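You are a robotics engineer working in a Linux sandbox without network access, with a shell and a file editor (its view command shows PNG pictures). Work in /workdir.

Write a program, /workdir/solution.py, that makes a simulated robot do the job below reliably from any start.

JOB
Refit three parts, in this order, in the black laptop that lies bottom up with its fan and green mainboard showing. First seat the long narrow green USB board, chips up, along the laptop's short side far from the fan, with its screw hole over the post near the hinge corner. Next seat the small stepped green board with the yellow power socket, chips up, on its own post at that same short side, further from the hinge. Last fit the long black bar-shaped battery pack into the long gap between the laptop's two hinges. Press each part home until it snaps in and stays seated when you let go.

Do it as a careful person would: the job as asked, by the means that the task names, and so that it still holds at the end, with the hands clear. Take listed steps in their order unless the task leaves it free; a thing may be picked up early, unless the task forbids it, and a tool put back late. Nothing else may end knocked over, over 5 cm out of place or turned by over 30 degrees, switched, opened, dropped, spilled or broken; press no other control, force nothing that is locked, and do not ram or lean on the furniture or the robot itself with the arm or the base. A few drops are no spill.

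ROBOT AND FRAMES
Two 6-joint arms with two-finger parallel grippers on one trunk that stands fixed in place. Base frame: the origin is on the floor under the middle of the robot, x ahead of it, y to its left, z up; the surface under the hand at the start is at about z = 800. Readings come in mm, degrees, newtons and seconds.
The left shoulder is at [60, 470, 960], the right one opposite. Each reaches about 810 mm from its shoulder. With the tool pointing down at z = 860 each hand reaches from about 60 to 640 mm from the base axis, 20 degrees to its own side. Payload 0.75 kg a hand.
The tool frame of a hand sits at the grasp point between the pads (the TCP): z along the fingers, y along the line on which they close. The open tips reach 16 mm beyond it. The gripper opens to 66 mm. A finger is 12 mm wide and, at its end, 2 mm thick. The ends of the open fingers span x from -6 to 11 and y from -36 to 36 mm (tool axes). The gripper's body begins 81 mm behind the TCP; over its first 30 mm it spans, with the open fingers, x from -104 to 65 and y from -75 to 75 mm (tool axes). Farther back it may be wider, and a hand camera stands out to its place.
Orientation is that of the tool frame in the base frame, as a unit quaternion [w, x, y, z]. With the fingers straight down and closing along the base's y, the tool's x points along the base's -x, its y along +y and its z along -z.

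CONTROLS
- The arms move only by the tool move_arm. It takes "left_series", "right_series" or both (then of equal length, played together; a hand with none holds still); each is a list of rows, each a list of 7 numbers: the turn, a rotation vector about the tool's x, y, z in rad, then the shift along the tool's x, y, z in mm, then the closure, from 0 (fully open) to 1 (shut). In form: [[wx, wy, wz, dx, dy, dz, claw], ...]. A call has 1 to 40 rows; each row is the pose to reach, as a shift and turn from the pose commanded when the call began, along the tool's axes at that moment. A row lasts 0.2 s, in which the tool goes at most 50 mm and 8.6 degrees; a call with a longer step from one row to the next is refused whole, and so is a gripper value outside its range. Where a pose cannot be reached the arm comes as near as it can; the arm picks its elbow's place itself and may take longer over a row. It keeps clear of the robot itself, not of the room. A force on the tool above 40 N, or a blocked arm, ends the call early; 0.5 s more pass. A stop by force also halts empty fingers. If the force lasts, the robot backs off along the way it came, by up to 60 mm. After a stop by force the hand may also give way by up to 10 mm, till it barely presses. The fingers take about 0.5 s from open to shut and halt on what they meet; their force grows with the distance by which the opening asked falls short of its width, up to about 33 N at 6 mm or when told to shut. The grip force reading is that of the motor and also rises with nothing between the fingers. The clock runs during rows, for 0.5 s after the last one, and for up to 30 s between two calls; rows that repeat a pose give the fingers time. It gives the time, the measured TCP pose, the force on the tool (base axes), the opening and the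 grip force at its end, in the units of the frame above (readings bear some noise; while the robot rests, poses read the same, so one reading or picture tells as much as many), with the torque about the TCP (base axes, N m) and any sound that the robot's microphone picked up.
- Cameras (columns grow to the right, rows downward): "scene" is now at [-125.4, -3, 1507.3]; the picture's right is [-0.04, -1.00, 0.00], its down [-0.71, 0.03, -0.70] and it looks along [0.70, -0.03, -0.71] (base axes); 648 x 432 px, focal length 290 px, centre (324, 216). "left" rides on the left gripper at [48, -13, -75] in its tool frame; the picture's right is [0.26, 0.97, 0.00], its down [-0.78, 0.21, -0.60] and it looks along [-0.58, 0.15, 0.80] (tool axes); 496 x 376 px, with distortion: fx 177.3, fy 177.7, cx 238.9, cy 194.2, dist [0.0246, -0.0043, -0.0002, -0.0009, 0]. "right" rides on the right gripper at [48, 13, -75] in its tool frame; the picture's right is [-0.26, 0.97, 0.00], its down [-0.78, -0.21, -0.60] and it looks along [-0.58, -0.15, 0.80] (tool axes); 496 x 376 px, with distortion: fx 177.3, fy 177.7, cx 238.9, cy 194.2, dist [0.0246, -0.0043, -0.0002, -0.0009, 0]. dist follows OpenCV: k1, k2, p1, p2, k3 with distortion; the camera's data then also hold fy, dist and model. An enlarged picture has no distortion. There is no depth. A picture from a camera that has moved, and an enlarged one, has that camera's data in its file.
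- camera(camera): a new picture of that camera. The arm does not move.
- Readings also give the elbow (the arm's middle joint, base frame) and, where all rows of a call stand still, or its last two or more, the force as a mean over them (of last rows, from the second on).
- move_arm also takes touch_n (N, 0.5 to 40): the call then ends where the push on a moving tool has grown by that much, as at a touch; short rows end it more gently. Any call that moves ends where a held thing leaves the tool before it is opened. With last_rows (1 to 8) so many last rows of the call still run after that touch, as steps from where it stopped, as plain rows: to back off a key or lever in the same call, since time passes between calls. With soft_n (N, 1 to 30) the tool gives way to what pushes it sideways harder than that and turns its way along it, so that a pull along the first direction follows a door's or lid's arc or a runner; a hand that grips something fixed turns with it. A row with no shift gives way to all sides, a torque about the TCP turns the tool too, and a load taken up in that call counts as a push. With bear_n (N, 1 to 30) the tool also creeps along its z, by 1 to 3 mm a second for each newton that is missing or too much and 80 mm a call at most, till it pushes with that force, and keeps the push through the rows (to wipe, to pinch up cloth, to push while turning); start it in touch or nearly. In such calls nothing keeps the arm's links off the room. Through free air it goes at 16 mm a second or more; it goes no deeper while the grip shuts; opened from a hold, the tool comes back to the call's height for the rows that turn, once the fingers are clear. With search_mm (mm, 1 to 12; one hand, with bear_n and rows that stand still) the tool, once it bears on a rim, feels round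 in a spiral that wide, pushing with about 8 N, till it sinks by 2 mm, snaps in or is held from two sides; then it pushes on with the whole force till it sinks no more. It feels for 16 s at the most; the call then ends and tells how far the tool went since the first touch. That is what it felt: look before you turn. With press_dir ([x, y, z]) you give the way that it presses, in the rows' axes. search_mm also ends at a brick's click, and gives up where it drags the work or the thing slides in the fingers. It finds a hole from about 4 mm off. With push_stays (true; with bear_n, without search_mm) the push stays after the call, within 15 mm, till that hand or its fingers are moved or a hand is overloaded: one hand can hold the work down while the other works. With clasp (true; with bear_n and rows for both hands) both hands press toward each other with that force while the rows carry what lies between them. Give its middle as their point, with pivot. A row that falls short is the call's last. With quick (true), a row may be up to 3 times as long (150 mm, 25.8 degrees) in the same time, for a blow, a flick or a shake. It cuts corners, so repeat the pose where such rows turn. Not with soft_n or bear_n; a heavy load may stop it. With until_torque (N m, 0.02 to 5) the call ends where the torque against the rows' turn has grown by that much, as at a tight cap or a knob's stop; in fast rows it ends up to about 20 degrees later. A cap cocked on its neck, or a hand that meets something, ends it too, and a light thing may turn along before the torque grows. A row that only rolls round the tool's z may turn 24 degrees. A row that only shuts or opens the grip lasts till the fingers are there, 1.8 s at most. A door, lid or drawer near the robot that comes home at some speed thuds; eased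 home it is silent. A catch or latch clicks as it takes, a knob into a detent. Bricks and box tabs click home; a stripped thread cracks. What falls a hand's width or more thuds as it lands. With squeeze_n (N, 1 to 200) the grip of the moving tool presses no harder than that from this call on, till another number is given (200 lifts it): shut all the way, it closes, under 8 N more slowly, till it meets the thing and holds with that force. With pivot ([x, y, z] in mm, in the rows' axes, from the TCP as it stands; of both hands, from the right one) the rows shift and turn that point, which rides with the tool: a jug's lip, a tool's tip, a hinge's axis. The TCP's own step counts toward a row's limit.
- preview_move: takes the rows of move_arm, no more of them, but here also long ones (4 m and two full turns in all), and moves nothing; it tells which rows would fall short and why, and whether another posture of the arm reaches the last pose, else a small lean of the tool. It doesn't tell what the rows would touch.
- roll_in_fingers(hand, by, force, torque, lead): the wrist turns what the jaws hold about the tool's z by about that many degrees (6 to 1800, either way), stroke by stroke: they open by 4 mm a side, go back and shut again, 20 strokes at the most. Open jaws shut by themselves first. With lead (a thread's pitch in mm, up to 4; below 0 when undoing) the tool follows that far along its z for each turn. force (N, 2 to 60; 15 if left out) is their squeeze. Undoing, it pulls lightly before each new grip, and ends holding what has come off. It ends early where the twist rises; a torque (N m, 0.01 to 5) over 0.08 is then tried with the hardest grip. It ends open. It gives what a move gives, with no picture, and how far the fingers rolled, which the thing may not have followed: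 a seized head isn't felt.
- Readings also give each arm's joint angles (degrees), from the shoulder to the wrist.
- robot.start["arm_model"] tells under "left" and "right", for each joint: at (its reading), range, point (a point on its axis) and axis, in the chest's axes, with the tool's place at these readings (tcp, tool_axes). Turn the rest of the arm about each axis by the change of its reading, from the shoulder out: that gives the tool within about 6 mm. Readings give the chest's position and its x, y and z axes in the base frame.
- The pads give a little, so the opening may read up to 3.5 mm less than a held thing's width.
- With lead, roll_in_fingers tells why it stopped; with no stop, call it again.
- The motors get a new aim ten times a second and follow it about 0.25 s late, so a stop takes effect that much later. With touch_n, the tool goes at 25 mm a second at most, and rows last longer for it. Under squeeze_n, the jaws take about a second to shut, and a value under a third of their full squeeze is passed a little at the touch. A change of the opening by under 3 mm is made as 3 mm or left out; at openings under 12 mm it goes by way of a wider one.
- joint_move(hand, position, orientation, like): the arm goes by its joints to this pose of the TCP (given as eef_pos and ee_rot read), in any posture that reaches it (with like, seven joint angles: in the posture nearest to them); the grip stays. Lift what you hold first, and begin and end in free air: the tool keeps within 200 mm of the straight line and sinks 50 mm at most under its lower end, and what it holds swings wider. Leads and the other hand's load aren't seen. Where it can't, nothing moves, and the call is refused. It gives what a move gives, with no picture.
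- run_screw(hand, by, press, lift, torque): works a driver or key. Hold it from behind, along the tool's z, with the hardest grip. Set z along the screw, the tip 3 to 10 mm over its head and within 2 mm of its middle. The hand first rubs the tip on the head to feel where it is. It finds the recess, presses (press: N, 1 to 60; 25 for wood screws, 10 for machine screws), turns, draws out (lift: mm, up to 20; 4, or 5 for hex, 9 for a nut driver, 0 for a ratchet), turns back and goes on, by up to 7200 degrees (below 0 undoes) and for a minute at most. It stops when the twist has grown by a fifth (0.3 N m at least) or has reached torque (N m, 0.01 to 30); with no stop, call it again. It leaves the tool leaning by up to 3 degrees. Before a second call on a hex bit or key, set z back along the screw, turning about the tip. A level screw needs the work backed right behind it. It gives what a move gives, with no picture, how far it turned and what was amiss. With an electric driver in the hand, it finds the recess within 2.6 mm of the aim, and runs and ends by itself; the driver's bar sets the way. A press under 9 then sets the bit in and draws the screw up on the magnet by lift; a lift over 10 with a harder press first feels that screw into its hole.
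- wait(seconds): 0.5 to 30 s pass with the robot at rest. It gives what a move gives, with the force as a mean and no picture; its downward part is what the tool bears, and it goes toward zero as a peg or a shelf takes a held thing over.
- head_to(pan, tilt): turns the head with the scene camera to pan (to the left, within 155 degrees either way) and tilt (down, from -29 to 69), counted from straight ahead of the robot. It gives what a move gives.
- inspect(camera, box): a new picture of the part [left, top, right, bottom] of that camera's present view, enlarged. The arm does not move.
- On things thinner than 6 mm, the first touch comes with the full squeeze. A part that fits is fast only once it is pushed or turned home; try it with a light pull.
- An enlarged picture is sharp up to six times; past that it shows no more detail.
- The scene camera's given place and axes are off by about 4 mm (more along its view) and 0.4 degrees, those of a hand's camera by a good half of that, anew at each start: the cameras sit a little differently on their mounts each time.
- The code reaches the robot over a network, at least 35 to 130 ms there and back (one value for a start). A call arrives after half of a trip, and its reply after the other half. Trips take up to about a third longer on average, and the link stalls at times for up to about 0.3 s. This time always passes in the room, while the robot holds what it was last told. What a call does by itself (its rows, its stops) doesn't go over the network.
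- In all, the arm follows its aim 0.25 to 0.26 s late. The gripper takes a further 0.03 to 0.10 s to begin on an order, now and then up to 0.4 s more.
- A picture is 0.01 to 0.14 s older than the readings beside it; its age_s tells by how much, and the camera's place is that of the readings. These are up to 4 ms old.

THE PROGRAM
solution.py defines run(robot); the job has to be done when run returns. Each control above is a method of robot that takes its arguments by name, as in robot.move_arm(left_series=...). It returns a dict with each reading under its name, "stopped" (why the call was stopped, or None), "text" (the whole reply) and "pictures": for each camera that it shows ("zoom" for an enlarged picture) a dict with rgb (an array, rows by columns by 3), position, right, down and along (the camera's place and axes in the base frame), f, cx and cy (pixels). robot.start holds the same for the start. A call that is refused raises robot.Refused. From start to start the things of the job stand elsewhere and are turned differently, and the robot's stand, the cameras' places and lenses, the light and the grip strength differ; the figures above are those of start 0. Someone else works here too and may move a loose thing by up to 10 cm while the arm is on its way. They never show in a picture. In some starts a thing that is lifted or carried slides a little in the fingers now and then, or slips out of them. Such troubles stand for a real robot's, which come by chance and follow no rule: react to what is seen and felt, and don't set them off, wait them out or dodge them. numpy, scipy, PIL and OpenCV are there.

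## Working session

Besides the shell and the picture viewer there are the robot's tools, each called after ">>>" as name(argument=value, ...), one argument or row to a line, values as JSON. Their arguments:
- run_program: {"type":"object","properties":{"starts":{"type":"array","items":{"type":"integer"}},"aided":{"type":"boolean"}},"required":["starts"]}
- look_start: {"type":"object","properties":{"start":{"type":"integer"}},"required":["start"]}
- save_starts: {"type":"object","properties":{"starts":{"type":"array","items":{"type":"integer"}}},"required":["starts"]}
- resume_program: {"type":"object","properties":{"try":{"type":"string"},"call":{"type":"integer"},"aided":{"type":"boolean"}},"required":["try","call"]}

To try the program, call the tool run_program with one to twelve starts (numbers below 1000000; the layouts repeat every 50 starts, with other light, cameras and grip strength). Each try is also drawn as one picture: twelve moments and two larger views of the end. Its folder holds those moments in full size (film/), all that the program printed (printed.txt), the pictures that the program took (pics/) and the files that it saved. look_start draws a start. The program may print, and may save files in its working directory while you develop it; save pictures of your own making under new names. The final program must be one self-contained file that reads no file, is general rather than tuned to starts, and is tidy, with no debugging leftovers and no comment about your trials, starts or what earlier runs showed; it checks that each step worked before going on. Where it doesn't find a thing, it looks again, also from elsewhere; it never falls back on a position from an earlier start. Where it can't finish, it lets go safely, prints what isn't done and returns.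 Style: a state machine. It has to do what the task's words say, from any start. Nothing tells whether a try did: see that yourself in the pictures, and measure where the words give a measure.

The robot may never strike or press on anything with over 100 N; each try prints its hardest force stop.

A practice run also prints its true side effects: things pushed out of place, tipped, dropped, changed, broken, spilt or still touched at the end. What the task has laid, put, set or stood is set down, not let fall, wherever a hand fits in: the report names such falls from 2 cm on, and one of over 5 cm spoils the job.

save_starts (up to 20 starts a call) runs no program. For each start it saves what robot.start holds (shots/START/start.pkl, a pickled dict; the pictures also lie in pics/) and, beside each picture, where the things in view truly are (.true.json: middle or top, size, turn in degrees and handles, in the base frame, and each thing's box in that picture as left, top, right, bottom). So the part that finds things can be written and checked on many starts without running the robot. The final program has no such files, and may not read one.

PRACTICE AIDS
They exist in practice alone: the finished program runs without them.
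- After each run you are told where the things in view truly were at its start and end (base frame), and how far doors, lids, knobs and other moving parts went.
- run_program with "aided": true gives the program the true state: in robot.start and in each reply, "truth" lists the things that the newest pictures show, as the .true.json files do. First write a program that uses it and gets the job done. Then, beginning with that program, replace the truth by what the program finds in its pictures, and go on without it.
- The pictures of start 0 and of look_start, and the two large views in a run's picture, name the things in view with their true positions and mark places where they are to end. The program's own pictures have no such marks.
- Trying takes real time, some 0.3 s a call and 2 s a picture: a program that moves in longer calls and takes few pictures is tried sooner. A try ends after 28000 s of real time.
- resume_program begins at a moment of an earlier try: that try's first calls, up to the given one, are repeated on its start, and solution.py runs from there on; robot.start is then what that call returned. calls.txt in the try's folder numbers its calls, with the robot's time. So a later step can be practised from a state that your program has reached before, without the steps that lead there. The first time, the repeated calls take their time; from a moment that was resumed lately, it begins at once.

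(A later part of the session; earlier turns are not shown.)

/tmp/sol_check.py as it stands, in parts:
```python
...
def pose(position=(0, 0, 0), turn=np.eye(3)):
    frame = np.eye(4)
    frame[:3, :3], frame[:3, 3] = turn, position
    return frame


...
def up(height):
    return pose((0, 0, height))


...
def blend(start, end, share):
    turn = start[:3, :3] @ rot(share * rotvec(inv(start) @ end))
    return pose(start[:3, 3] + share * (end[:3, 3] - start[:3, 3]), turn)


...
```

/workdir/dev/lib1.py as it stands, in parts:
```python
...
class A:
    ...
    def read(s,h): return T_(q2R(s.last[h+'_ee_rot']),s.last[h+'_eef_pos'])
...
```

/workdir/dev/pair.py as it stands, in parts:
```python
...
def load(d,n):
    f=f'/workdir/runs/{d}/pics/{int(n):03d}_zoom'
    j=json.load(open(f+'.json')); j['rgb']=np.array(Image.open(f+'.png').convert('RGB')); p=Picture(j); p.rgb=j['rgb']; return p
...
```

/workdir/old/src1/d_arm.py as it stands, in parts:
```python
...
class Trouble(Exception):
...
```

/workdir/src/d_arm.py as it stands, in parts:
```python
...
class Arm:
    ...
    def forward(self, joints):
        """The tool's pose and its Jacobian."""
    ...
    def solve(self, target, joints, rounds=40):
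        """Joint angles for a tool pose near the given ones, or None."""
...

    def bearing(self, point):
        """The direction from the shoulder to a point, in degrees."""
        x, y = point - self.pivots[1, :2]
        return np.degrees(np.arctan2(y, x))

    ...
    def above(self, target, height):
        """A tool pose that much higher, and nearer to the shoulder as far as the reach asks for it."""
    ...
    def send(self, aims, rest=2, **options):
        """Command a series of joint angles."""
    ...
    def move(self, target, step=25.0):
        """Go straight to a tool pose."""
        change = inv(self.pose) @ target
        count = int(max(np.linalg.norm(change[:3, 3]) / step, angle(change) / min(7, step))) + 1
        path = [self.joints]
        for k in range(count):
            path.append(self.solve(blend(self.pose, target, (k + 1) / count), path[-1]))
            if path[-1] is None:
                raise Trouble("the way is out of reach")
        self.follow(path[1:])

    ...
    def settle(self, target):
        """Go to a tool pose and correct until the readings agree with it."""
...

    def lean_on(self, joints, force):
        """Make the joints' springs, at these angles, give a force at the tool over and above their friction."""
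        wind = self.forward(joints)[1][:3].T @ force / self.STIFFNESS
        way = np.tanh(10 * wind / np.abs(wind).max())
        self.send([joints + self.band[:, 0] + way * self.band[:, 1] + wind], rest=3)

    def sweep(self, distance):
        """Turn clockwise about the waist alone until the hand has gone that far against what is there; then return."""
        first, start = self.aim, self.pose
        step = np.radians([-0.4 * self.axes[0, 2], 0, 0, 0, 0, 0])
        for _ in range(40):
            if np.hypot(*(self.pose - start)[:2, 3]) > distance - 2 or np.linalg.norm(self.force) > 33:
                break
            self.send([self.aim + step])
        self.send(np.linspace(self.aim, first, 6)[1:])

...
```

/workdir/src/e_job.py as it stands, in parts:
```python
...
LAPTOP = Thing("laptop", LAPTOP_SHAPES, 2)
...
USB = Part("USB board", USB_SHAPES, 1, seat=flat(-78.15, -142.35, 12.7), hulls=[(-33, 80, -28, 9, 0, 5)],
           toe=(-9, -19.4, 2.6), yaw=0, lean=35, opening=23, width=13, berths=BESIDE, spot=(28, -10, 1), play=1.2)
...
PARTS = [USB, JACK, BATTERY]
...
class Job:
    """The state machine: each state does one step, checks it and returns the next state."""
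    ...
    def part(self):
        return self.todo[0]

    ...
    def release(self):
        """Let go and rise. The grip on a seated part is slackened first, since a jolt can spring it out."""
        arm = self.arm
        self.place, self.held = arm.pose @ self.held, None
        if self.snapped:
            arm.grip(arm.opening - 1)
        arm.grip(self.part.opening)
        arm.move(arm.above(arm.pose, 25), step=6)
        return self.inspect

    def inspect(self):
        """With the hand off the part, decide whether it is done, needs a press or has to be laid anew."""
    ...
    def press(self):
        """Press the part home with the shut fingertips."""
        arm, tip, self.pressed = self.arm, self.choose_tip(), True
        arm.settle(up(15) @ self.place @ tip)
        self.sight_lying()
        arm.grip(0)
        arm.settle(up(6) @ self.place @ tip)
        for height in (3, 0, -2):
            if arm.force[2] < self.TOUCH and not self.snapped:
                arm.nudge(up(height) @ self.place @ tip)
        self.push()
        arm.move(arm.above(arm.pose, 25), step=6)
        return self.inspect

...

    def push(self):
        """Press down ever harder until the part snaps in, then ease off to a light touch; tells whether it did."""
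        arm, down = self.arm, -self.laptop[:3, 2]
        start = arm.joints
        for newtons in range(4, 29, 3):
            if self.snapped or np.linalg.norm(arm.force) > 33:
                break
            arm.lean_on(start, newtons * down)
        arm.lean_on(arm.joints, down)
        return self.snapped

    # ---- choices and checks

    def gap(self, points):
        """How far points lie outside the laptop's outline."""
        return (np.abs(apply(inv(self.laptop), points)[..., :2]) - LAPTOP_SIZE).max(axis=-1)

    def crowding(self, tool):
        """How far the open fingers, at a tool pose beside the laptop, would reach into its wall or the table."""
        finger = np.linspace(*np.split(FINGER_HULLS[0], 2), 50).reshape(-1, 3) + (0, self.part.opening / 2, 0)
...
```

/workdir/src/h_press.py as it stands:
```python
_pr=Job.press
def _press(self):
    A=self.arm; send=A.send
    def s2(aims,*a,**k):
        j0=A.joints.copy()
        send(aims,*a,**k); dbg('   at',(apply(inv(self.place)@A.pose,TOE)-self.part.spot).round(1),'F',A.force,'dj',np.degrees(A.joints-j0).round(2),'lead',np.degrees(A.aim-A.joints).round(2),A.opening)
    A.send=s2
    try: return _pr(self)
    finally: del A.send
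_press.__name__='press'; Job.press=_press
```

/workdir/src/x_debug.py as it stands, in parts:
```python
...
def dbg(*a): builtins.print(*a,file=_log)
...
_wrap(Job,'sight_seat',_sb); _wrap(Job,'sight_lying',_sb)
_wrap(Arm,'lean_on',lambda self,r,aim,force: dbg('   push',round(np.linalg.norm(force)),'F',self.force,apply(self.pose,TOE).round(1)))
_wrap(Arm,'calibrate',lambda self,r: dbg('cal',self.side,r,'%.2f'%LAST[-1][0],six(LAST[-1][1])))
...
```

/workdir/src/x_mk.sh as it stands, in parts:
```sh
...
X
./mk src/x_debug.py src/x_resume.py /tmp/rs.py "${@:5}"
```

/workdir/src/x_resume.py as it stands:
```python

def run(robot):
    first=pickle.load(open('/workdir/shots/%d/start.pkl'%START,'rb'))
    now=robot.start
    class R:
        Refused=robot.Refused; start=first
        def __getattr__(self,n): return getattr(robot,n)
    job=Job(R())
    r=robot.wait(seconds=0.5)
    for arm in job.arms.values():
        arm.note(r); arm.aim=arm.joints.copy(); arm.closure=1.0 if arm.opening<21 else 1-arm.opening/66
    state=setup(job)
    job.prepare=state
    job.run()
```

```bash
cd /workdir; python3 - <<'E'
import re
p='src/e_job.py'; s=open(p).read()
old=s[s.index('        arm.settle(up(6) @ self.place @ tip)\n'):s.index('        arm.move(arm.above(arm.pose, 25), step=6)\n        return self.inspect\n\n    def next_part')]
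new='''        arm.settle(up(5) @ self.place @ tip)
        contact = arm.reach(self.place @ tip, arm.joints)
        arm.lean_on(contact, -self.laptop[:3, 2], 0, 3, 6, 9)      # in one go, since a lingering tip drags the board
        self.push(least=10)
'''
s=s.replace(old,new)
old=s[s.index('    def push(self):'):s.index('    # ---- choices and checks')]
new='''    def push(self, least=4):
        """Press down ever harder until the part snaps in, then ease off to a light touch; tells whether it did."""
        arm, down = self.arm, -self.laptop[:3, 2]
        start = arm.joints
        for newtons in range(least, 29, 3):
            if self.snapped or np.linalg.norm(arm.force) > 33:
                break
            arm.lean_on(start, down, newtons)
        arm.lean_on(arm.joints, down, 1)
        return self.snapped

'''
s=s.replace(old,new)
open(p,'w').write(s)
p='src/d_arm.py'; s=open(p).read()
old=s[s.index('    def lean_on('):s.index('    def sweep(')]
new='''    def lean_on(self, joints, direction, *forces):
        """Make the joints' springs, at these angles, give forces at the tool over and above their friction."""
        wind = self.forward(joints)[1][:3].T @ direction / self.STIFFNESS
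        way = np.tanh(10 * wind / np.abs(wind).max())
        self.send([joints + self.band[:, 0] + way * self.band[:, 1] + force * wind for force in forces], rest=3)

'''
s=s.replace(old,new)
s=s.replace('''            path.append(self.solve(blend(self.pose, target, (k + 1) / count), path[-1]))
            if path[-1] is None:
                raise Trouble("the way is out of reach")
''','''            path.append(self.reach(blend(self.pose, target, (k + 1) / count), path[-1]))
''')
s=s.replace('''    def bearing(self, point):''','''    def reach(self, target, joints):
        """Like solve, for a pose that the arm has to get to."""
        joints = self.solve(target, joints)
        if joints is None:
            raise Trouble("the way is out of reach")
        return joints

    def bearing(self, point):''')
open(p,'w').write(s)
p='src/x_debug.py'; s=open(p).read()
s=s.replace("lambda self,r,aim,force: dbg('   push',round(np.linalg.norm(force)),","lambda self,r,aim,d,*force: dbg('   push',force[-1],")
open(p,'w').write(s)
E
cat > dev/rp.sh <<'E'
#!/bin/bash
# rp.sh RUN START PARTINDEX : resume test of a press; prints the call to resume from
cd /workdir
D=runs/$1_start$2
N=$([ $3 = 0 ] && echo USB || echo power)
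T=$(grep -m1 "== press .* $N" $D/log.txt | awk '{print $3}')
PIC=$(awk "/== press .* $N/{print n; exit} /^[0-9]+ s /{n=\$1}" $D/log.txt)
awk -v t=$T '$2==t && $4=="move_arm"{print "call",$1}' $D/calls.txt
R=$(grep -m1 "cal right" $D/log.txt | sed 's/.*\[//' | awk '{print -$1","(-$2)","(-$3)}')
cat > /tmp/rs.py <<X
START=$2
def setup(job):
    job.todo=PARTS[$3:$3+1]; A=job.arm; A.eye=pose(($R))@A.eye
    fits=[f for f in pickle.load(open('/workdir/$D/fits.pkl','rb')) if f[0]<=$PIC]
    last=lambda n: A.pose@A.eye@[f for f in fits if f[1]==n][-1][3]
    job.laptop,job.place=last('laptop'),last(job.part.name); job.surveyed[LAPTOP]=job.laptop
    A.aim=A.joints+A.band[:,0]+np.array([0,-1,0,0,0,0])*A.band[:,1]
    job.finish=lambda: None; job.next_part=lambda: None
    job.link('wait',seconds=0.5+time.time()%1)
    return job.inspect
Job.ATTEMPTS=1
X
./mk src/x_debug.py src/h_press.py src/x_resume.py /tmp/rs.py
E
chmod +x dev/rp.sh; ls shots | tr '\n' ' '; dev/rp.sh 089 632 1
```

```text
0 1 10 11 12 13 14 15 16 17 18 19 2 3 30 33 4 5 52 6 7 8 9 call 104
```

>>> save_starts(
  starts=[632],
)

```text
shots/632: start.pkl, pics/000_scene.true.json, pics/000_right.true.json, pics/000_left.true.json
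```

>>> resume_program(
  try="089_start632",
  call=104,
)

```text
start 632: the program ran to its end; ended at 143 s after 17 calls; force stops 0; side effects: none; picture: runs/091_start632/film.png
truly, at the start (base frame, mm): opened laptop middle [501.0, 135.0, 814.0], turned -93.0 degrees; laptop battery pack middle [333.0, 150.0, 809.0], turned -90.0 degrees; usb board middle [460.0, -149.0, 803.0], turned -90.0 degrees; black aerial lead middle [496.0, 36.0, 811.0]; laptop lid middle [510.0, 134.0, 803.0], turned to -0.0 degrees (shut 0.0, open 135.0); grey aerial lead middle [501.0, 33.0, 811.0]; cooling fan middle [474.0, 248.0, 814.0], turned to -0.0 degrees (shut 0.0, open 360.0); power jack board middle [578.0, -142.0, 803.0], turned -90.0 degrees; clock battery middle [561.0, 296.0, 819.0], turned -93.0 degrees; wireless card middle [662.0, -298.0, 801.0], turned -78.0 degrees
truly, at the end (base frame, mm): opened laptop middle [501.0, 135.0, 814.0], turned -93.0 degrees; power jack board middle [517.0, -20.0, 814.0], turned -93.0 degrees; grey aerial lead middle [501.0, 33.0, 811.0]; black aerial lead middle [496.0, 36.0, 811.0]; usb board middle [439.0, -13.0, 815.0], turned -93.0 degrees; grey aerial plug middle [514.0, 85.0, 811.0], turned -62.0 degrees; black aerial plug middle [507.0, 88.0, 811.0], turned -69.0 degrees; laptop lid middle [510.0, 134.0, 803.0], turned to -0.0 degrees (shut 0.0, open 135.0); laptop battery pack middle [333.0, 150.0, 809.0], turned -90.0 degrees; cooling fan middle [474.0, 248.0, 814.0], turned to 0.0 degrees (shut 0.0, open 360.0); clock battery middle [561.0, 296.0, 819.0], turned -93.0 degrees; wireless card middle [662.0, -298.0, 801.0], turned -78.0 degrees; nylon spudger middle [607.0, 669.0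, 802.0], turned -89.0 degrees
truly, parts that move: laptop lid turns from 0 (shut) to 135 (open) degrees: -0 at the start, -0 to -0 on the way, -0 at the end; cooling fan turns from 0 (shut) to 360 (open) degrees: -0 at the start, -0 to -0 on the way, 0 at the end; right top drawer slides from 0 (shut) to 340 (open) mm: 0 at the start, 0 to 0 on the way, 0 at the end
Not done: power socket board
```

```bash
cd /workdir; cat runs/091_start632/log.txt
```

```text
== inspect 124.2 power socket board
2 s 0.81 0.81 [0.1 0.3 1.2] [-0.2 -2.2 -0.2] toe [-30.8 -13.9  31.4] F [11.14 17.99 -4.26] 40.1
== press 126.1 power socket board
tip 10 lean 33 bend 62
   at [ 1.6 -0.3 12. ] F [13.55 20.72 -5.23] dj [ -2.27  -0.21   2.87   1.58  -7.81 -11.2 ] lead [-0.08 -1.76  0.95 -0.12 -0.73 -0.03] 40.1
   at [ 1.4  0.5 15.3] F [ 5.26  7.61 -7.38] dj [ 0.03 -0.35  0.    0.31  0.08 -0.8 ] lead [ 0.01 -1.7   0.53 -0.11 -0.6   0.29] 40.1
4 s 0.84 0.79 [0.1 0.3 0.9] [-0.3 -2.2 -0.2] toe [-18.  -11.8  22.2] F [ 5.26  7.61 -7.38] 40.1
   at [ 3.4  1.2 19.5] F [ 9.05 12.42 -5.48] dj [ 0.   -0.27  0.06  0.01 -0.03  0.2 ] lead [ 0.01 -1.43  0.46 -0.12 -0.57  0.09] 0.0
   at [ 0.5 -0.4  5.3] F [2.32 3.5  5.05] dj [-0.02  1.03  0.71 -0.4  -1.11  0.7 ] lead [ 0.07  0.92  0.86 -0.51 -0.77  0.59] 0.0
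   !! 137.1 move_arm ['heard: snap'] snap None
   at [-0.9 -2.1 -0.8] F [ 1.77  3.17 14.54] dj [-0.02  0.31  0.59 -0.4  -0.51  0.7 ] lead [-0.05  2.54  1.15  0.37 -0.11  0.41] 0.0
   push 9 F [ 1.77  3.17 14.54] [507.1  -6.2 820.2]
   at [-1.  -2.1 -0.5] F [ 8.4  12.95  8.38] dj [ 0.1  -0.03  0.15 -0.49 -0.04  0.1 ] lead [-0.13  1.1   0.83  0.41 -0.29  0.24] 0.0
   push 1 F [ 8.4  12.95  8.38] [506.9  -6.1 820.4]
   at [ 1.  -1.1 25.4] F [-0.16 -0.44 -8.31] dj [ 0.01 -2.37 -0.71  1.88  2.3  -2.5 ] lead [ 0.02 -1.52 -0.07 -0.27 -0.25  0.16] 0.0
== inspect 140.7 power socket board
6 s 0.79 0.81 [ 0. -0. -0.] [-0.7 -0.5 -0.1] toe [-20.6 -12.6  34.6] F [-0.87 -1.56 -7.36] 40.0
>>> Not done: power socket board
```

>>> resume_program(
  try="089_start632",
  call=104,
)

```text
start 632: the program ran to its end; ended at 146 s after 19 calls; force stops 0; side effects: none; picture: runs/092_start632/film.png
truly, at the start (base frame, mm): opened laptop middle [501.0, 135.0, 814.0], turned -93.0 degrees; laptop battery pack middle [333.0, 150.0, 809.0], turned -90.0 degrees; usb board middle [460.0, -149.0, 803.0], turned -90.0 degrees; black aerial lead middle [496.0, 36.0, 811.0]; laptop lid middle [510.0, 134.0, 803.0], turned to -0.0 degrees (shut 0.0, open 135.0); grey aerial lead middle [501.0, 33.0, 811.0]; cooling fan middle [474.0, 248.0, 814.0], turned to -0.0 degrees (shut 0.0, open 360.0); power jack board middle [578.0, -142.0, 803.0], turned -90.0 degrees; clock battery middle [561.0, 296.0, 819.0], turned -93.0 degrees; wireless card middle [662.0, -298.0, 801.0], turned -78.0 degrees
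truly, at the end (base frame, mm): opened laptop middle [501.0, 135.0, 814.0], turned -93.0 degrees; power jack board middle [517.0, -20.0, 814.0], turned -93.0 degrees; grey aerial lead middle [501.0, 33.0, 811.0]; black aerial lead middle [496.0, 36.0, 811.0]; usb board middle [439.0, -13.0, 815.0], turned -93.0 degrees; grey aerial plug middle [514.0, 85.0, 811.0], turned -62.0 degrees; black aerial plug middle [507.0, 88.0, 811.0], turned -69.0 degrees; laptop lid middle [510.0, 134.0, 803.0], turned to -0.0 degrees (shut 0.0, open 135.0); laptop battery pack middle [333.0, 150.0, 809.0], turned -90.0 degrees; cooling fan middle [474.0, 248.0, 814.0], turned to 0.0 degrees (shut 0.0, open 360.0); clock battery middle [561.0, 296.0, 819.0], turned -93.0 degrees; wireless card middle [662.0, -298.0, 801.0], turned -78.0 degrees; nylon spudger middle [607.0, 669.0, 802.0], turned -89.0 degrees; dust brush middle [635.0, 675.0, 808.0], turned -86.0 degrees
truly, parts that move: laptop lid turns from 0 (shut) to 135 (open) degrees: -0 at the start, -0 to -0 on the way, -0 at the end; cooling fan turns from 0 (shut) to 360 (open) degrees: -0 at the start, -0 to -0 on the way, 0 at the end
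Not done: power socket board
```

>>> resume_program(
  try="089_start632",
  call=104,
)

```text
start 632: the program ran to its end; ended at 150 s after 23 calls; force stops 0; side effects: none; picture: runs/093_start632/film.png
truly, at the start (base frame, mm): opened laptop middle [501.0, 135.0, 814.0], turned -93.0 degrees; laptop battery pack middle [333.0, 150.0, 809.0], turned -90.0 degrees; usb board middle [460.0, -149.0, 803.0], turned -90.0 degrees; black aerial lead middle [496.0, 36.0, 811.0]; laptop lid middle [510.0, 134.0, 803.0], turned to -0.0 degrees (shut 0.0, open 135.0); grey aerial lead middle [501.0, 33.0, 811.0]; cooling fan middle [474.0, 248.0, 814.0], turned to -0.0 degrees (shut 0.0, open 360.0); power jack board middle [578.0, -142.0, 803.0], turned -90.0 degrees; clock battery middle [561.0, 296.0, 819.0], turned -93.0 degrees; wireless card middle [662.0, -298.0, 801.0], turned -78.0 degrees
truly, at the end (base frame, mm): opened laptop middle [501.0, 135.0, 814.0], turned -93.0 degrees; power jack board middle [517.0, -20.0, 814.0], turned -93.0 degrees; grey aerial lead middle [501.0, 33.0, 811.0]; black aerial lead middle [496.0, 36.0, 811.0]; usb board middle [439.0, -13.0, 815.0], turned -93.0 degrees; grey aerial plug middle [514.0, 85.0, 811.0], turned -62.0 degrees; black aerial plug middle [507.0, 88.0, 811.0], turned -69.0 degrees; laptop lid middle [510.0, 134.0, 803.0], turned to -0.0 degrees (shut 0.0, open 135.0); laptop battery pack middle [333.0, 150.0, 809.0], turned -90.0 degrees; cooling fan middle [474.0, 248.0, 814.0], turned to 0.0 degrees (shut 0.0, open 360.0); clock battery middle [561.0, 296.0, 819.0], turned -93.0 degrees; wireless card middle [662.0, -298.0, 801.0], turned -78.0 degrees; nylon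 spudger middle [607.0, 669.0, 802.0], turned -89.0 degrees; dust brush middle [635.0, 675.0, 808.0], turned -86.0 degrees
truly, parts that move: laptop lid turns from 0 (shut) to 135 (open) degrees: -0 at the start, -0 to -0 on the way, -0 at the end; cooling fan turns from 0 (shut) to 360 (open) degrees: -0 at the start, -0 to -0 on the way, 0 at the end
Not done: power socket board
```

>>> resume_program(
  try="089_start632",
  call=104,
)

```text
start 632: the program ran to its end; ended at 145 s after 18 calls; force stops 0; side effects: none; picture: runs/094_start632/film.png
truly, at the start (base frame, mm): opened laptop middle [501.0, 135.0, 814.0], turned -93.0 degrees; laptop battery pack middle [333.0, 150.0, 809.0], turned -90.0 degrees; usb board middle [460.0, -149.0, 803.0], turned -90.0 degrees; black aerial lead middle [496.0, 36.0, 811.0]; laptop lid middle [510.0, 134.0, 803.0], turned to -0.0 degrees (shut 0.0, open 135.0); grey aerial lead middle [501.0, 33.0, 811.0]; cooling fan middle [474.0, 248.0, 814.0], turned to -0.0 degrees (shut 0.0, open 360.0); power jack board middle [578.0, -142.0, 803.0], turned -90.0 degrees; clock battery middle [561.0, 296.0, 819.0], turned -93.0 degrees; wireless card middle [662.0, -298.0, 801.0], turned -78.0 degrees
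truly, at the end (base frame, mm): opened laptop middle [501.0, 135.0, 814.0], turned -93.0 degrees; power jack board middle [517.0, -20.0, 814.0], turned -93.0 degrees; grey aerial lead middle [501.0, 33.0, 811.0]; black aerial lead middle [496.0, 36.0, 811.0]; usb board middle [439.0, -13.0, 815.0], turned -93.0 degrees; grey aerial plug middle [514.0, 85.0, 811.0], turned -62.0 degrees; black aerial plug middle [507.0, 88.0, 811.0], turned -69.0 degrees; laptop lid middle [510.0, 134.0, 803.0], turned to -0.0 degrees (shut 0.0, open 135.0); laptop battery pack middle [333.0, 150.0, 809.0], turned -90.0 degrees; cooling fan middle [474.0, 248.0, 814.0], turned to 0.0 degrees (shut 0.0, open 360.0); clock battery middle [561.0, 296.0, 819.0], turned -93.0 degrees; wireless card middle [662.0, -298.0, 801.0], turned -78.0 degrees; nylon spudger middle [607.0, 669.0, 802.0], turned -89.0 degrees; dust brush middle [635.0, 675.0, 808.0], turned -86.0 degrees
truly, parts that move: laptop lid turns from 0 (shut) to 135 (open) degrees: -0 at the start, -0 to -0 on the way, -0 at the end; cooling fan turns from 0 (shut) to 360 (open) degrees: -0 at the start, -0 to -0 on the way, 0 at the end
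Not done: power socket board
```

```bash
cd /workdir; python3 dev/twist.py pow 091 092 093 094; for r in 092 093 094; do grep -B2 -A2 "heard" runs/${r}_start632/log.txt | cut -c1-150; echo; done
```

```text
091_start632  tip 10 lean 33 bend 62     b [ 0.1  0.3  0.9 -0.3 -2.2 -0.2] a [ 0.  -0.  -0.  -0.7 -0.5 -0.1] dyaw 0.1 n 0 drift [0. 0. 0.] F [ 1.8  3.2 14.5]
092_start632  tip 10 lean 33 bend 62     b [ 0.   0.3  1.  -0.3 -2.1 -0.1] a [ 0.  -0.1 -0.1 -0.6 -0.3 -0.3] dyaw -0.2 n 0 drift [0. 0. 0.] F [ 0.1  0.7 13.1]
093_start632  tip 10 lean 33 bend 62     b [ 0.1  0.3  1.  -1.4 -3.8 -0.3] a [ 0.  -0.1 -0.2 -0.6 -0.7 -0. ] dyaw 0.3 n 0 drift [0. 0. 0.] F [ 1.7  2.4 14.4]
094_start632  tip 10 lean 33 bend 62     b [ 0.1  0.3  0.9 -0.4 -2.2 -0.1] a [-0.   0.   0.1 -0.7 -0.4 -0.3] dyaw -0.2 n 0 drift [0. 0. 0.] F [ 2.9  5.3 13.8]
   at [0.1 0.9 5.4] F [ 7.9  12.23 -0.65] dj [ 0.02 -0.02  0.06 -0.   -0.52  0.  ] lead [ 0.01 -0.34  0.29 -0.17 -0.43  0.22] 0.0
   at [ 0.5 -0.   4.8] F [ 9.63 13.2  -1.7 ] dj [-0.01  0.02  0.15 -0.39 -0.01  0.3 ] lead [ 0.04 -0.38  0.2  -0.09  0.03  0.18] 0.0
   !! 140.1 move_arm ['heard: snap'] snap None
   at [-1.4 -2.1 -0.7] F [ 0.08  0.72 13.13] dj [0.02 0.42 0.06 0.2  0.3  0.1 ] lead [-0.12  2.64  1.01  0.6   0.01  0.14] 0.0
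   push 9 F [ 0.08  0.72 13.13] [506.5  -6.1 820.3]

   at [0.2 0.1 7.2] F [12.37 18.72 -5.77] dj [ 0.02 -0.65  0.28  0.   -0.53  0.1 ] lead [ 0.04 -1.3   0.33 -0.28 -0.59  0.26] 0.0
   at [ 0.4 -0.5  3.6] F [-0.97 -0.48  3.8 ] dj [-0.    0.35  0.13 -0.6  -0.25  0.7 ] lead [ 0.06  0.95  0.48 -0.26 -0.58  0.13] 0.0
   !! 144.5 move_arm ['heard: snap'] snap None
   at [-0.8 -1.3 -0.4] F [ 1.67  2.42 14.37] dj [ 0.07  0.32  0.19 -0.4  -0.11  0.2 ] lead [-0.11  2.58  1.3   0.86 -0.04  0.12] 0.0
   push 9 F [ 1.67  2.42 14.37] [506.8  -5.2 820.6]

   at [-1.  -0.6  3. ] F [ 0.04 -0.34  4.43] dj [ 0.2   1.08  0.85 -1.31 -0.83  1.7 ] lead [ 0.13  0.95  0.5  -0.31 -0.41  0.17] 0.0
   at [ 0.7 -0.1  4.2] F [ 7.49 11.31 -0.89] dj [ 0.02  0.    0.   -0.8  -0.2   0.8 ] lead [ 0.01 -0.34  0.3  -0.25 -0.6   0.1 ] 0.0
   !! 138.7 move_arm ['heard: snap'] snap None
   at [-1.4 -1.5 -0.9] F [ 2.88  5.27 13.75] dj [-0.04  0.3   0.19  0.49 -0.04 -0.4 ] lead [-0.15  2.53  0.97  0.61  0.1   0.11] 0.0
   push 9 F [ 2.88  5.27 13.75] [506.6  -5.6 820.1]
```

```bash
cd /workdir; ./mk src/x_debug.py src/h_press.py
```

```text
(no output)
```

>>> run_program(
  starts=[701,704,706,708,709,712,713,716,718,721,725,726],
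)

```text
start 701: the program ran to its end; ended at 222 s after 178 calls; force stops 0; side effects: none; picture: runs/095_start701/film.png
truly, at the start (base frame, mm): opened laptop middle [470.0, 110.0, 814.0], turned -87.0 degrees; cooling fan middle [431.0, 219.0, 814.0], turned to -0.0 degrees (shut 0.0, open 360.0); clock battery middle [513.0, 276.0, 819.0], turned -87.0 degrees; laptop battery pack middle [283.0, 200.0, 809.0], turned -90.0 degrees; laptop lid middle [479.0, 110.0, 803.0], turned to -0.0 degrees (shut 0.0, open 135.0); black aerial lead middle [475.0, 11.0, 811.0]; grey aerial lead middle [481.0, 9.0, 811.0]; usb board middle [410.0, -99.0, 803.0], turned -90.0 degrees; power jack board middle [528.0, -92.0, 803.0], turned -90.0 degrees
truly, at the end (base frame, mm): opened laptop middle [469.0, 110.0, 814.0], turned -87.0 degrees; clock battery middle [512.0, 276.0, 819.0], turned -87.0 degrees; cooling fan middle [430.0, 219.0, 814.0], turned to -0.0 degrees (shut 0.0, open 360.0); wireless card middle [612.0, -248.0, 801.0], turned -78.0 degrees; usb board middle [423.0, -44.0, 815.0], turned -87.0 degrees; power jack board middle [501.0, -42.0, 814.0], turned -85.0 degrees; laptop battery pack middle [369.0, 104.0, 816.0], turned -87.0 degrees; laptop lid middle [478.0, 110.0, 803.0], turned to -0.0 degrees (shut 0.0, open 135.0); red tester screwdriver middle [750.0, -338.0, 811.0], turned -123.0 degrees; grey aerial lead middle [480.0, 9.0, 811.0]; black aerial lead middle [475.0, 11.0, 811.0]; nylon spudger middle [557.0, 719.0, 802.0], turned -89.0 degrees; bottom cover middle [794.0, 531.0, 843.0], turned -165.0 degrees
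truly, parts that move: cooling fan turns from 0 (shut) to 360 (open) degrees: -0 at the start, -0 to -0 on the way, -0 at the end; laptop lid turns from 0 (shut) to 135 (open) degrees: -0 at the start, -0 to -0 on the way, -0 at the end; right top drawer slides from 0 (shut) to 340 (open) mm: 0 at the start, 0 to 0 on the way, 0 at the end
All three parts are seated.

start 704: the program ran to its end; ended at 224 s after 189 calls; force stops 0; side effects: none; picture: runs/095_start704/film.png
truly, at the start (base frame, mm): opened laptop middle [599.0, 88.0, 814.0], turned -78.0 degrees; usb board middle [510.0, -149.0, 803.0], turned -90.0 degrees; laptop battery pack middle [383.0, 150.0, 809.0], turned -90.0 degrees; power jack board middle [628.0, -142.0, 803.0], turned -90.0 degrees; nylon spudger middle [657.0, 669.0, 802.0], turned -89.0 degrees; black aerial lead middle [620.0, -9.0, 811.0]; grey aerial lead middle [626.0, -10.0, 811.0]; dust brush middle [685.0, 675.0, 808.0], turned -86.0 degrees; left top drawer middle [520.0, 651.0, 635.0], slid to 0.0 (shut 0.0, open 360.0); laptop lid middle [607.0, 90.0, 803.0], turned to -0.0 degrees (shut 0.0, open 135.0); cooling fan middle [543.0, 190.0, 814.0], turned to -0.0 degrees (shut 0.0, open 360.0); microfibre cloth middle [699.0, 872.0, 803.0], its own corners [[621.0, 948.0, 803.0], [624.0, 800.0, 803.0], [772.0, 799.0, 803.0], [769.0, 947.0, 803.0]], 100% lying open
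truly, at the end (base frame, mm): opened laptop middle [597.0, 88.0, 814.0], turned -78.0 degrees; cooling fan middle [542.0, 190.0, 814.0], turned to 0.1 degrees (shut 0.0, open 360.0); wireless card middle [712.0, -298.0, 801.0], turned -78.0 degrees; usb board middle [575.0, -71.0, 815.0], turned -78.0 degrees; laptop battery pack middle [499.0, 67.0, 816.0], turned -78.0 degrees; power jack board middle [652.0, -57.0, 814.0], turned -76.0 degrees; laptop lid middle [605.0, 90.0, 803.0], turned to -0.0 degrees (shut 0.0, open 135.0)
truly, parts that move: left top drawer slides from 0 (shut) to 360 (open) mm: 0 at the start, 0 to 0 on the way, 0 at the end; laptop lid turns from 0 (shut) to 135 (open) degrees: -0 at the start, -0 to -0 on the way, -0 at the end; cooling fan turns from 0 (shut) to 360 (open) degrees: -0 at the start, -0 to 0.1 on the way, 0.1 at the end; right top drawer slides from 0 (shut) to 340 (open) mm: 0 at the start, 0 to 0 on the way, 0 at the end; middle top drawer slides from 0 (shut) to 340 (open) mm: 0 at the start, 0 to 0 on the way, 0 at the end
All three parts are seated.

start 706: the program ran to its end; ended at 264 s after 228 calls; force stops 0; side effects: none; picture: runs/095_start706/film.png
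truly, at the start (base frame, mm): opened laptop middle [518.0, 128.0, 814.0], turned -78.0 degrees; usb board middle [460.0, -99.0, 803.0], turned -90.0 degrees; laptop battery pack middle [333.0, 200.0, 809.0], turned -90.0 degrees; power jack board middle [578.0, -92.0, 803.0], turned -90.0 degrees; black aerial lead middle [538.0, 31.0, 811.0]; cooling fan middle [463.0, 230.0, 814.0], turned to -0.0 degrees (shut 0.0, open 360.0); laptop lid middle [526.0, 130.0, 803.0], turned to -0.0 degrees (shut 0.0, open 135.0); wireless card middle [662.0, -248.0, 801.0], turned -78.0 degrees; clock battery middle [535.0, 299.0, 819.0], turned -78.0 degrees
truly, at the end (base frame, mm): opened laptop middle [518.0, 128.0, 814.0], turned -78.0 degrees; clock battery middle [535.0, 299.0, 819.0], turned -78.0 degrees; cooling fan middle [463.0, 230.0, 814.0], turned to -0.0 degrees (shut 0.0, open 360.0); wireless card middle [662.0, -248.0, 801.0], turned -78.0 degrees; laptop battery pack middle [420.0, 108.0, 816.0], turned -78.0 degrees; laptop lid middle [526.0, 130.0, 803.0], turned to -0.0 degrees (shut 0.0, open 135.0); usb board middle [495.0, -31.0, 815.0], turned -78.0 degrees; power jack board middle [572.0, -18.0, 814.0], turned -76.0 degrees; red tester screwdriver middle [800.0, -338.0, 811.0], turned -123.0 degrees; black aerial lead middle [538.0, 31.0, 811.0]
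truly, parts that move: cooling fan turns from 0 (shut) to 360 (open) degrees: -0 at the start, -0 to -0 on the way, -0 at the end; laptop lid turns from 0 (shut) to 135 (open) degrees: -0 at the start, -0 to -0 on the way, -0 at the end; right top drawer slides from 0 (shut) to 340 (open) mm: 0 at the start, 0 to 0 on the way, 0 at the end
carry: the left arm was stopped: stopped in row 5 (left hand): the held thing left the tool; the commanded pose is now the measured one
All three parts are seated.

start 708: the program ran to its end; ended at 217 s after 182 calls; force stops 0; side effects: none; picture: runs/095_start708/film.png
truly, at the start (base frame, mm): opened laptop middle [574.0, 79.0, 814.0], turned -80.0 degrees; laptop battery pack middle [383.0, 100.0, 809.0], turned -90.0 degrees; usb board middle [510.0, -199.0, 803.0], turned -90.0 degrees; cooling fan middle [523.0, 183.0, 814.0], turned to -0.0 degrees (shut 0.0, open 360.0); laptop lid middle [582.0, 80.0, 803.0], turned to -0.0 degrees (shut 0.0, open 135.0); power jack board middle [628.0, -192.0, 803.0], turned -90.0 degrees; clock battery middle [597.0, 249.0, 819.0], turned -80.0 degrees; wireless card middle [712.0, -348.0, 801.0], turned -78.0 degrees
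truly, at the end (base frame, mm): opened laptop middle [574.0, 79.0, 814.0], turned -80.0 degrees; clock battery middle [597.0, 249.0, 819.0], turned -80.0 degrees; cooling fan middle [522.0, 183.0, 814.0], turned to -0.0 degrees (shut 0.0, open 360.0); usb board middle [545.0, -79.0, 815.0], turned -80.0 degrees; wireless card middle [712.0, -348.0, 801.0], turned -78.0 degrees; power jack board middle [623.0, -69.0, 814.0], turned -81.0 degrees; laptop battery pack middle [475.0, 62.0, 816.0], turned -80.0 degrees; nylon spudger middle [657.0, 619.0, 802.0], turned -89.0 degrees; laptop lid middle [582.0, 80.0, 803.0], turned to -0.0 degrees (shut 0.0, open 135.0); dust brush middle [685.0, 625.0, 808.0], turned -86.0 degrees
truly, parts that move: cooling fan turns from 0 (shut) to 360 (open) degrees: -0 at the start, -0 to -0 on the way, -0 at the end; laptop lid turns from 0 (shut) to 135 (open) degrees: -0 at the start, -0 to -0 on the way, -0 at the end; right top drawer slides from 0 (shut) to 340 (open) mm: 0 at the start, 0 to 0 on the way, 0 at the end
All three parts are seated.

start 709: the program ran to its end; ended at 216 s after 178 calls; force stops 0; side effects: none; picture: runs/095_start709/film.png
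truly, at the start (base frame, mm): opened laptop middle [569.0, 102.0, 814.0], turned -100.0 degrees; laptop battery pack middle [383.0, 150.0, 809.0], turned -90.0 degrees; usb board middle [510.0, -149.0, 803.0], turned -90.0 degrees; cooling fan middle [556.0, 217.0, 814.0], turned to -0.0 degrees (shut 0.0, open 360.0); laptop lid middle [577.0, 100.0, 803.0], turned to -0.0 degrees (shut 0.0, open 135.0); power jack board middle [628.0, -142.0, 803.0], turned -90.0 degrees; clock battery middle [648.0, 255.0, 819.0], turned -100.0 degrees
truly, at the end (base frame, mm): opened laptop middle [568.0, 102.0, 814.0], turned -100.0 degrees; cooling fan middle [555.0, 218.0, 814.0], turned to 0.1 degrees (shut 0.0, open 360.0); clock battery middle [648.0, 255.0, 819.0], turned -100.0 degrees; laptop battery pack middle [469.0, 120.0, 816.0], turned -100.0 degrees; usb board middle [487.0, -37.0, 815.0], turned -98.0 degrees; power jack board middle [564.0, -53.0, 814.0], turned -97.0 degrees; wireless card middle [712.0, -298.0, 801.0], turned -78.0 degrees; laptop lid middle [576.0, 101.0, 803.0], turned to -0.0 degrees (shut 0.0, open 135.0); nylon spudger middle [657.0, 669.0, 802.0], turned -89.0 degrees
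truly, parts that move: cooling fan turns from 0 (shut) to 360 (open) degrees: -0 at the start, -0 to 0.1 on the way, 0.1 at the end; laptop lid turns from 0 (shut) to 135 (open) degrees: -0 at the start, -0 to -0 on the way, -0 at the end; right top drawer slides from 0 (shut) to 340 (open) mm: 0 at the start, 0 to 0 on the way, 0 at the end
All three parts are seated.

start 712: the program ran to its end; ended at 238 s after 192 calls; force stops 0; side effects: none; picture: runs/095_start712/film.png
truly, at the start (base frame, mm): opened laptop middle [578.0, 112.0, 814.0], turned -82.0 degrees; usb board middle [510.0, -149.0, 803.0], turned -90.0 degrees; laptop battery pack middle [383.0, 150.0, 809.0], turned -90.0 degrees; black aerial lead middle [591.0, 14.0, 811.0]; grey aerial lead middle [597.0, 12.0, 811.0]; power jack board middle [628.0, -142.0, 803.0], turned -90.0 degrees; nylon spudger middle [657.0, 669.0, 802.0], turned -89.0 degrees; laptop lid middle [586.0, 113.0, 803.0], turned to -0.0 degrees (shut 0.0, open 135.0); dust brush middle [685.0, 675.0, 808.0], turned -86.0 degrees; left top drawer middle [520.0, 651.0, 635.0], slid to 0.0 (shut 0.0, open 360.0); cooling fan middle [530.0, 218.0, 814.0], turned to -0.0 degrees (shut 0.0, open 360.0); microfibre cloth middle [699.0, 872.0, 803.0], its own corners [[621.0, 948.0, 803.0], [624.0, 800.0, 803.0], [772.0, 799.0, 803.0], [769.0, 947.0, 803.0]], 100% lying open
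truly, at the end (base frame, mm): opened laptop middle [577.0, 112.0, 814.0], turned -82.0 degrees; cooling fan middle [530.0, 218.0, 814.0], turned to 0.0 degrees (shut 0.0, open 360.0); clock battery middle [607.0, 281.0, 819.0], turned -82.0 degrees; usb board middle [543.0, -46.0, 815.0], turned -82.0 degrees; laptop battery pack middle [478.0, 98.0, 816.0], turned -82.0 degrees; wireless card middle [712.0, -298.0, 801.0], turned -78.0 degrees; laptop lid middle [586.0, 113.0, 803.0], turned to -0.0 degrees (shut 0.0, open 135.0); power jack board middle [621.0, -37.0, 814.0], turned -84.0 degrees; nylon spudger middle [657.0, 669.0, 802.0], turned -89.0 degrees
truly, parts that move: laptop lid turns from 0 (shut) to 135 (open) degrees: -0 at the start, -0 to -0 on the way, -0 at the end; left top drawer slides from 0 (shut) to 360 (open) mm: 0 at the start, 0 to 0 on the way, 0 at the end; cooling fan turns from 0 (shut) to 360 (open) degrees: -0 at the start, -0 to -0 on the way, 0 at the end; right top drawer slides from 0 (shut) to 340 (open) mm: 0 at the start, 0 to 0 on the way, 0 at the end
All three parts are seated.

start 713: the program ran to its end; ended at 227 s after 179 calls; force stops 0; side effects: none; picture: runs/095_start713/film.png
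truly, at the start (base frame, mm): opened laptop middle [511.0, 154.0, 814.0], turned -90.0 degrees; laptop battery pack middle [333.0, 150.0, 809.0], turned -90.0 degrees; cooling fan middle [479.0, 266.0, 814.0], turned to -0.0 degrees (shut 0.0, open 360.0); laptop lid middle [520.0, 154.0, 803.0], turned to -0.0 degrees (shut 0.0, open 135.0); usb board middle [460.0, -149.0, 803.0], turned -90.0 degrees; clock battery middle [564.0, 318.0, 819.0], turned -90.0 degrees; power jack board middle [578.0, -142.0, 803.0], turned -90.0 degrees; wireless card middle [662.0, -298.0, 801.0], turned -78.0 degrees
truly, at the end (base frame, mm): opened laptop middle [510.0, 154.0, 814.0], turned -90.0 degrees; cooling fan middle [478.0, 266.0, 814.0], turned to 0.0 degrees (shut 0.0, open 360.0); clock battery middle [564.0, 318.0, 819.0], turned -90.0 degrees; laptop battery pack middle [410.0, 155.0, 816.0], turned -90.0 degrees; wireless card middle [662.0, -298.0, 801.0], turned -78.0 degrees; laptop lid middle [519.0, 154.0, 803.0], turned to -0.0 degrees (shut 0.0, open 135.0); usb board middle [454.0, 3.0, 815.0], turned -90.0 degrees; power jack board middle [533.0, 0.0, 814.0], turned -90.0 degrees; red tester screwdriver middle [800.0, -388.0, 811.0], turned -123.0 degrees; dust brush middle [635.0, 675.0, 808.0], turned -86.0 degrees
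truly, parts that move: cooling fan turns from 0 (shut) to 360 (open) degrees: -0 at the start, -0 to -0 on the way, 0 at the end; laptop lid turns from 0 (shut) to 135 (open) degrees: -0 at the start, -0 to -0 on the way, -0 at the end; right top drawer slides from 0 (shut) to 340 (open) mm: 0 at the start, 0 to 0 on the way, 0 at the end
All three parts are seated.

start 716: the program ran to its end; ended at 230 s after 182 calls; force stops 0; side effects: none; picture: runs/095_start716/film.png
truly, at the start (base frame, mm): opened laptop middle [539.0, 162.0, 814.0], turned -88.0 degrees; laptop battery pack middle [383.0, 200.0, 809.0], turned -90.0 degrees; cooling fan middle [502.0, 272.0, 814.0], turned to -0.0 degrees (shut 0.0, open 360.0); laptop lid middle [548.0, 162.0, 803.0], turned to -0.0 degrees (shut 0.0, open 135.0); clock battery middle [586.0, 328.0, 819.0], turned -88.0 degrees; usb board middle [510.0, -99.0, 803.0], turned -90.0 degrees; power jack board middle [629.0, -92.0, 803.0], turned -90.0 degrees
truly, at the end (base frame, mm): opened laptop middle [539.0, 162.0, 814.0], turned -88.0 degrees; cooling fan middle [502.0, 272.0, 814.0], turned to 0.0 degrees (shut 0.0, open 360.0); clock battery middle [585.0, 328.0, 819.0], turned -88.0 degrees; laptop battery pack middle [438.0, 159.0, 816.0], turned -88.0 degrees; laptop lid middle [547.0, 162.0, 803.0], turned to -0.0 degrees (shut 0.0, open 135.0); wireless card middle [712.0, -248.0, 801.0], turned -78.0 degrees; usb board middle [489.0, 9.0, 815.0], turned -90.0 degrees; power jack board middle [567.0, 9.0, 814.0], turned -89.0 degrees
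truly, parts that move: cooling fan turns from 0 (shut) to 360 (open) degrees: -0 at the start, -0 to -0 on the way, 0 at the end; laptop lid turns from 0 (shut) to 135 (open) degrees: -0 at the start, -0 to -0 on the way, -0 at the end; right top drawer slides from 0 (shut) to 340 (open) mm: 0 at the start, 0 to 0 on the way, 0 at the end
All three parts are seated.

start 718: the program ran to its end; ended at 201 s after 164 calls; force stops 0; side effects: none; picture: runs/095_start718/film.png
truly, at the start (base frame, mm): opened laptop middle [548.0, 153.0, 814.0], turned -96.0 degrees; usb board middle [510.0, -99.0, 803.0], turned -90.0 degrees; laptop battery pack middle [383.0, 200.0, 809.0], turned -90.0 degrees; black aerial lead middle [538.0, 55.0, 811.0]; grey aerial lead middle [543.0, 52.0, 811.0]; power jack board middle [629.0, -92.0, 803.0], turned -90.0 degrees; cooling fan middle [526.0, 267.0, 814.0], turned to -0.0 degrees (shut 0.0, open 360.0); laptop lid middle [556.0, 152.0, 803.0], turned to -0.0 degrees (shut 0.0, open 135.0); clock battery lead middle [625.0, 282.0, 818.0]; clock battery middle [616.0, 311.0, 819.0], turned -96.0 degrees; wireless card middle [712.0, -248.0, 801.0], turned -78.0 degrees
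truly, at the end (base frame, mm): opened laptop middle [547.0, 153.0, 814.0], turned -96.0 degrees; cooling fan middle [526.0, 268.0, 814.0], turned to 0.0 degrees (shut 0.0, open 360.0); clock battery middle [616.0, 311.0, 819.0], turned -96.0 degrees; laptop battery pack middle [447.0, 164.0, 816.0], turned -96.0 degrees; laptop lid middle [556.0, 153.0, 803.0], turned to -0.0 degrees (shut 0.0, open 135.0); wireless card middle [712.0, -248.0, 801.0], turned -78.0 degrees; usb board middle [477.0, 9.0, 815.0], turned -96.0 degrees; power jack board middle [555.0, -2.0, 814.0], turned -95.0 degrees; black aerial lead middle [537.0, 55.0, 811.0]; grey aerial lead middle [542.0, 52.0, 811.0]
truly, parts that move: cooling fan turns from 0 (shut) to 360 (open) degrees: -0 at the start, -0 to -0 on the way, 0 at the end; laptop lid turns from 0 (shut) to 135 (open) degrees: -0 at the start, -0 to -0 on the way, -0 at the end; right top drawer slides from 0 (shut) to 340 (open) mm: 0 at the start, 0 to 0 on the way, 0 at the end
All three parts are seated.

start 721: the program ran to its end; ended at 245 s after 201 calls; force stops 0; side effects: none; picture: runs/095_start721/film.png
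truly, at the start (base frame, mm): opened laptop middle [523.0, 155.0, 814.0], turned -93.0 degrees; usb board middle [460.0, -99.0, 803.0], turned -90.0 degrees; laptop battery pack middle [333.0, 200.0, 809.0], turned -90.0 degrees; power jack board middle [578.0, -92.0, 803.0], turned -90.0 degrees; cooling fan middle [497.0, 268.0, 814.0], turned to -0.0 degrees (shut 0.0, open 360.0); laptop lid middle [532.0, 154.0, 803.0], turned to -0.0 degrees (shut 0.0, open 135.0); clock battery middle [584.0, 316.0, 819.0], turned -93.0 degrees; wireless card middle [662.0, -248.0, 801.0], turned -78.0 degrees
truly, at the end (base frame, mm): opened laptop middle [523.0, 155.0, 814.0], turned -93.0 degrees; cooling fan middle [496.0, 268.0, 814.0], turned to 0.0 degrees (shut 0.0, open 360.0); clock battery middle [584.0, 316.0, 819.0], turned -93.0 degrees; laptop battery pack middle [423.0, 161.0, 816.0], turned -93.0 degrees; wireless card middle [662.0, -248.0, 801.0], turned -78.0 degrees; laptop lid middle [531.0, 155.0, 803.0], turned to -0.0 degrees (shut 0.0, open 135.0); usb board middle [459.0, 7.0, 815.0], turned -93.0 degrees; power jack board middle [537.0, 0.0, 814.0], turned -92.0 degrees; red tester screwdriver middle [800.0, -338.0, 811.0], turned -123.0 degrees
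truly, parts that move: cooling fan turns from 0 (shut) to 360 (open) degrees: -0 at the start, -0 to -0 on the way, 0 at the end; laptop lid turns from 0 (shut) to 135 (open) degrees: -0 at the start, -0 to -0 on the way, -0 at the end; right top drawer slides from 0 (shut) to 340 (open) mm: 0 at the start, 0 to 0 on the way, 0 at the end
carry: the right arm was stopped: stopped in row 7 (right hand): the held thing left the tool; the commanded pose is now the measured one
All three parts are seated.

start 725: the program ran to its end; ended at 220 s after 187 calls; force stops 0; side effects: none; picture: runs/095_start725/film.png
truly, at the start (base frame, mm): opened laptop middle [512.0, 144.0, 814.0], turned -84.0 degrees; usb board middle [460.0, -149.0, 803.0], turned -90.0 degrees; laptop battery pack middle [333.0, 150.0, 809.0], turned -90.0 degrees; cooling fan middle [468.0, 252.0, 814.0], turned to -0.0 degrees (shut 0.0, open 360.0); laptop lid middle [520.0, 145.0, 803.0], turned to -0.0 degrees (shut 0.0, open 135.0); power jack board middle [579.0, -142.0, 803.0], turned -90.0 degrees; clock battery middle [547.0, 312.0, 819.0], turned -84.0 degrees; wireless card middle [662.0, -298.0, 801.0], turned -78.0 degrees
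truly, at the end (base frame, mm): opened laptop middle [512.0, 144.0, 814.0], turned -84.0 degrees; clock battery middle [547.0, 313.0, 819.0], turned -84.0 degrees; cooling fan middle [468.0, 252.0, 814.0], turned to 0.0 degrees (shut 0.0, open 360.0); wireless card middle [662.0, -298.0, 801.0], turned -78.0 degrees; laptop battery pack middle [412.0, 135.0, 816.0], turned -84.0 degrees; laptop lid middle [520.0, 145.0, 803.0], turned to -0.0 degrees (shut 0.0, open 135.0); usb board middle [472.0, -11.0, 815.0], turned -84.0 degrees; power jack board middle [550.0, -6.0, 814.0], turned -85.0 degrees; nylon spudger middle [607.0, 670.0, 802.0], turned -89.0 degrees; red tester screwdriver middle [801.0, -388.0, 811.0], turned -123.0 degrees; dust brush middle [635.0, 675.0, 808.0], turned -86.0 degrees
truly, parts that move: cooling fan turns from 0 (shut) to 360 (open) degrees: -0 at the start, -0 to -0 on the way, 0 at the end; laptop lid turns from 0 (shut) to 135 (open) degrees: -0 at the start, -0 to -0 on the way, -0 at the end; right top drawer slides from 0 (shut) to 340 (open) mm: 0 at the start, 0 to 0 on the way, 0 at the end
All three parts are seated.

start 726: the program ran to its end; ended at 273 s after 218 calls; force stops 0; side effects: none; picture: runs/095_start726/film.png
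truly, at the start (base frame, mm): opened laptop middle [556.0, 192.0, 814.0], turned -98.0 degrees; laptop battery pack middle [383.0, 200.0, 809.0], turned -90.0 degrees; black aerial lead middle [542.0, 94.0, 811.0]; grey aerial lead middle [547.0, 91.0, 811.0]; laptop lid middle [564.0, 191.0, 803.0], turned to -0.0 degrees (shut 0.0, open 135.0); cooling fan middle [539.0, 307.0, 814.0], turned to -0.0 degrees (shut 0.0, open 360.0); usb board middle [510.0, -99.0, 803.0], turned -90.0 degrees; clock battery middle [631.0, 347.0, 819.0], turned -98.0 degrees; power jack board middle [629.0, -92.0, 803.0], turned -90.0 degrees
truly, at the end (base frame, mm): opened laptop middle [555.0, 192.0, 814.0], turned -98.0 degrees; cooling fan middle [538.0, 307.0, 814.0], turned to 0.0 degrees (shut 0.0, open 360.0); laptop battery pack middle [456.0, 207.0, 816.0], turned -98.0 degrees; clock battery middle [630.0, 347.0, 819.0], turned -98.0 degrees; laptop lid middle [564.0, 191.0, 803.0], turned to -0.0 degrees (shut 0.0, open 135.0); wireless card middle [712.0, -248.0, 801.0], turned -78.0 degrees; black aerial lead middle [541.0, 94.0, 811.0]; grey aerial lead middle [546.0, 91.0, 811.0]; usb board middle [479.0, 50.0, 815.0], turned -96.0 degrees; power jack board middle [556.0, 37.0, 814.0], turned -99.0 degrees
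truly, parts that move: laptop lid turns from 0 (shut) to 135 (open) degrees: -0 at the start, -0 to -0 on the way, -0 at the end; cooling fan turns from 0 (shut) to 360 (open) degrees: -0 at the start, -0 to -0 on the way, 0 at the end; right top drawer slides from 0 (shut) to 340 (open) mm: 0 at the start, 0 to 0 on the way, 0 at the end
All three parts are seated.
```

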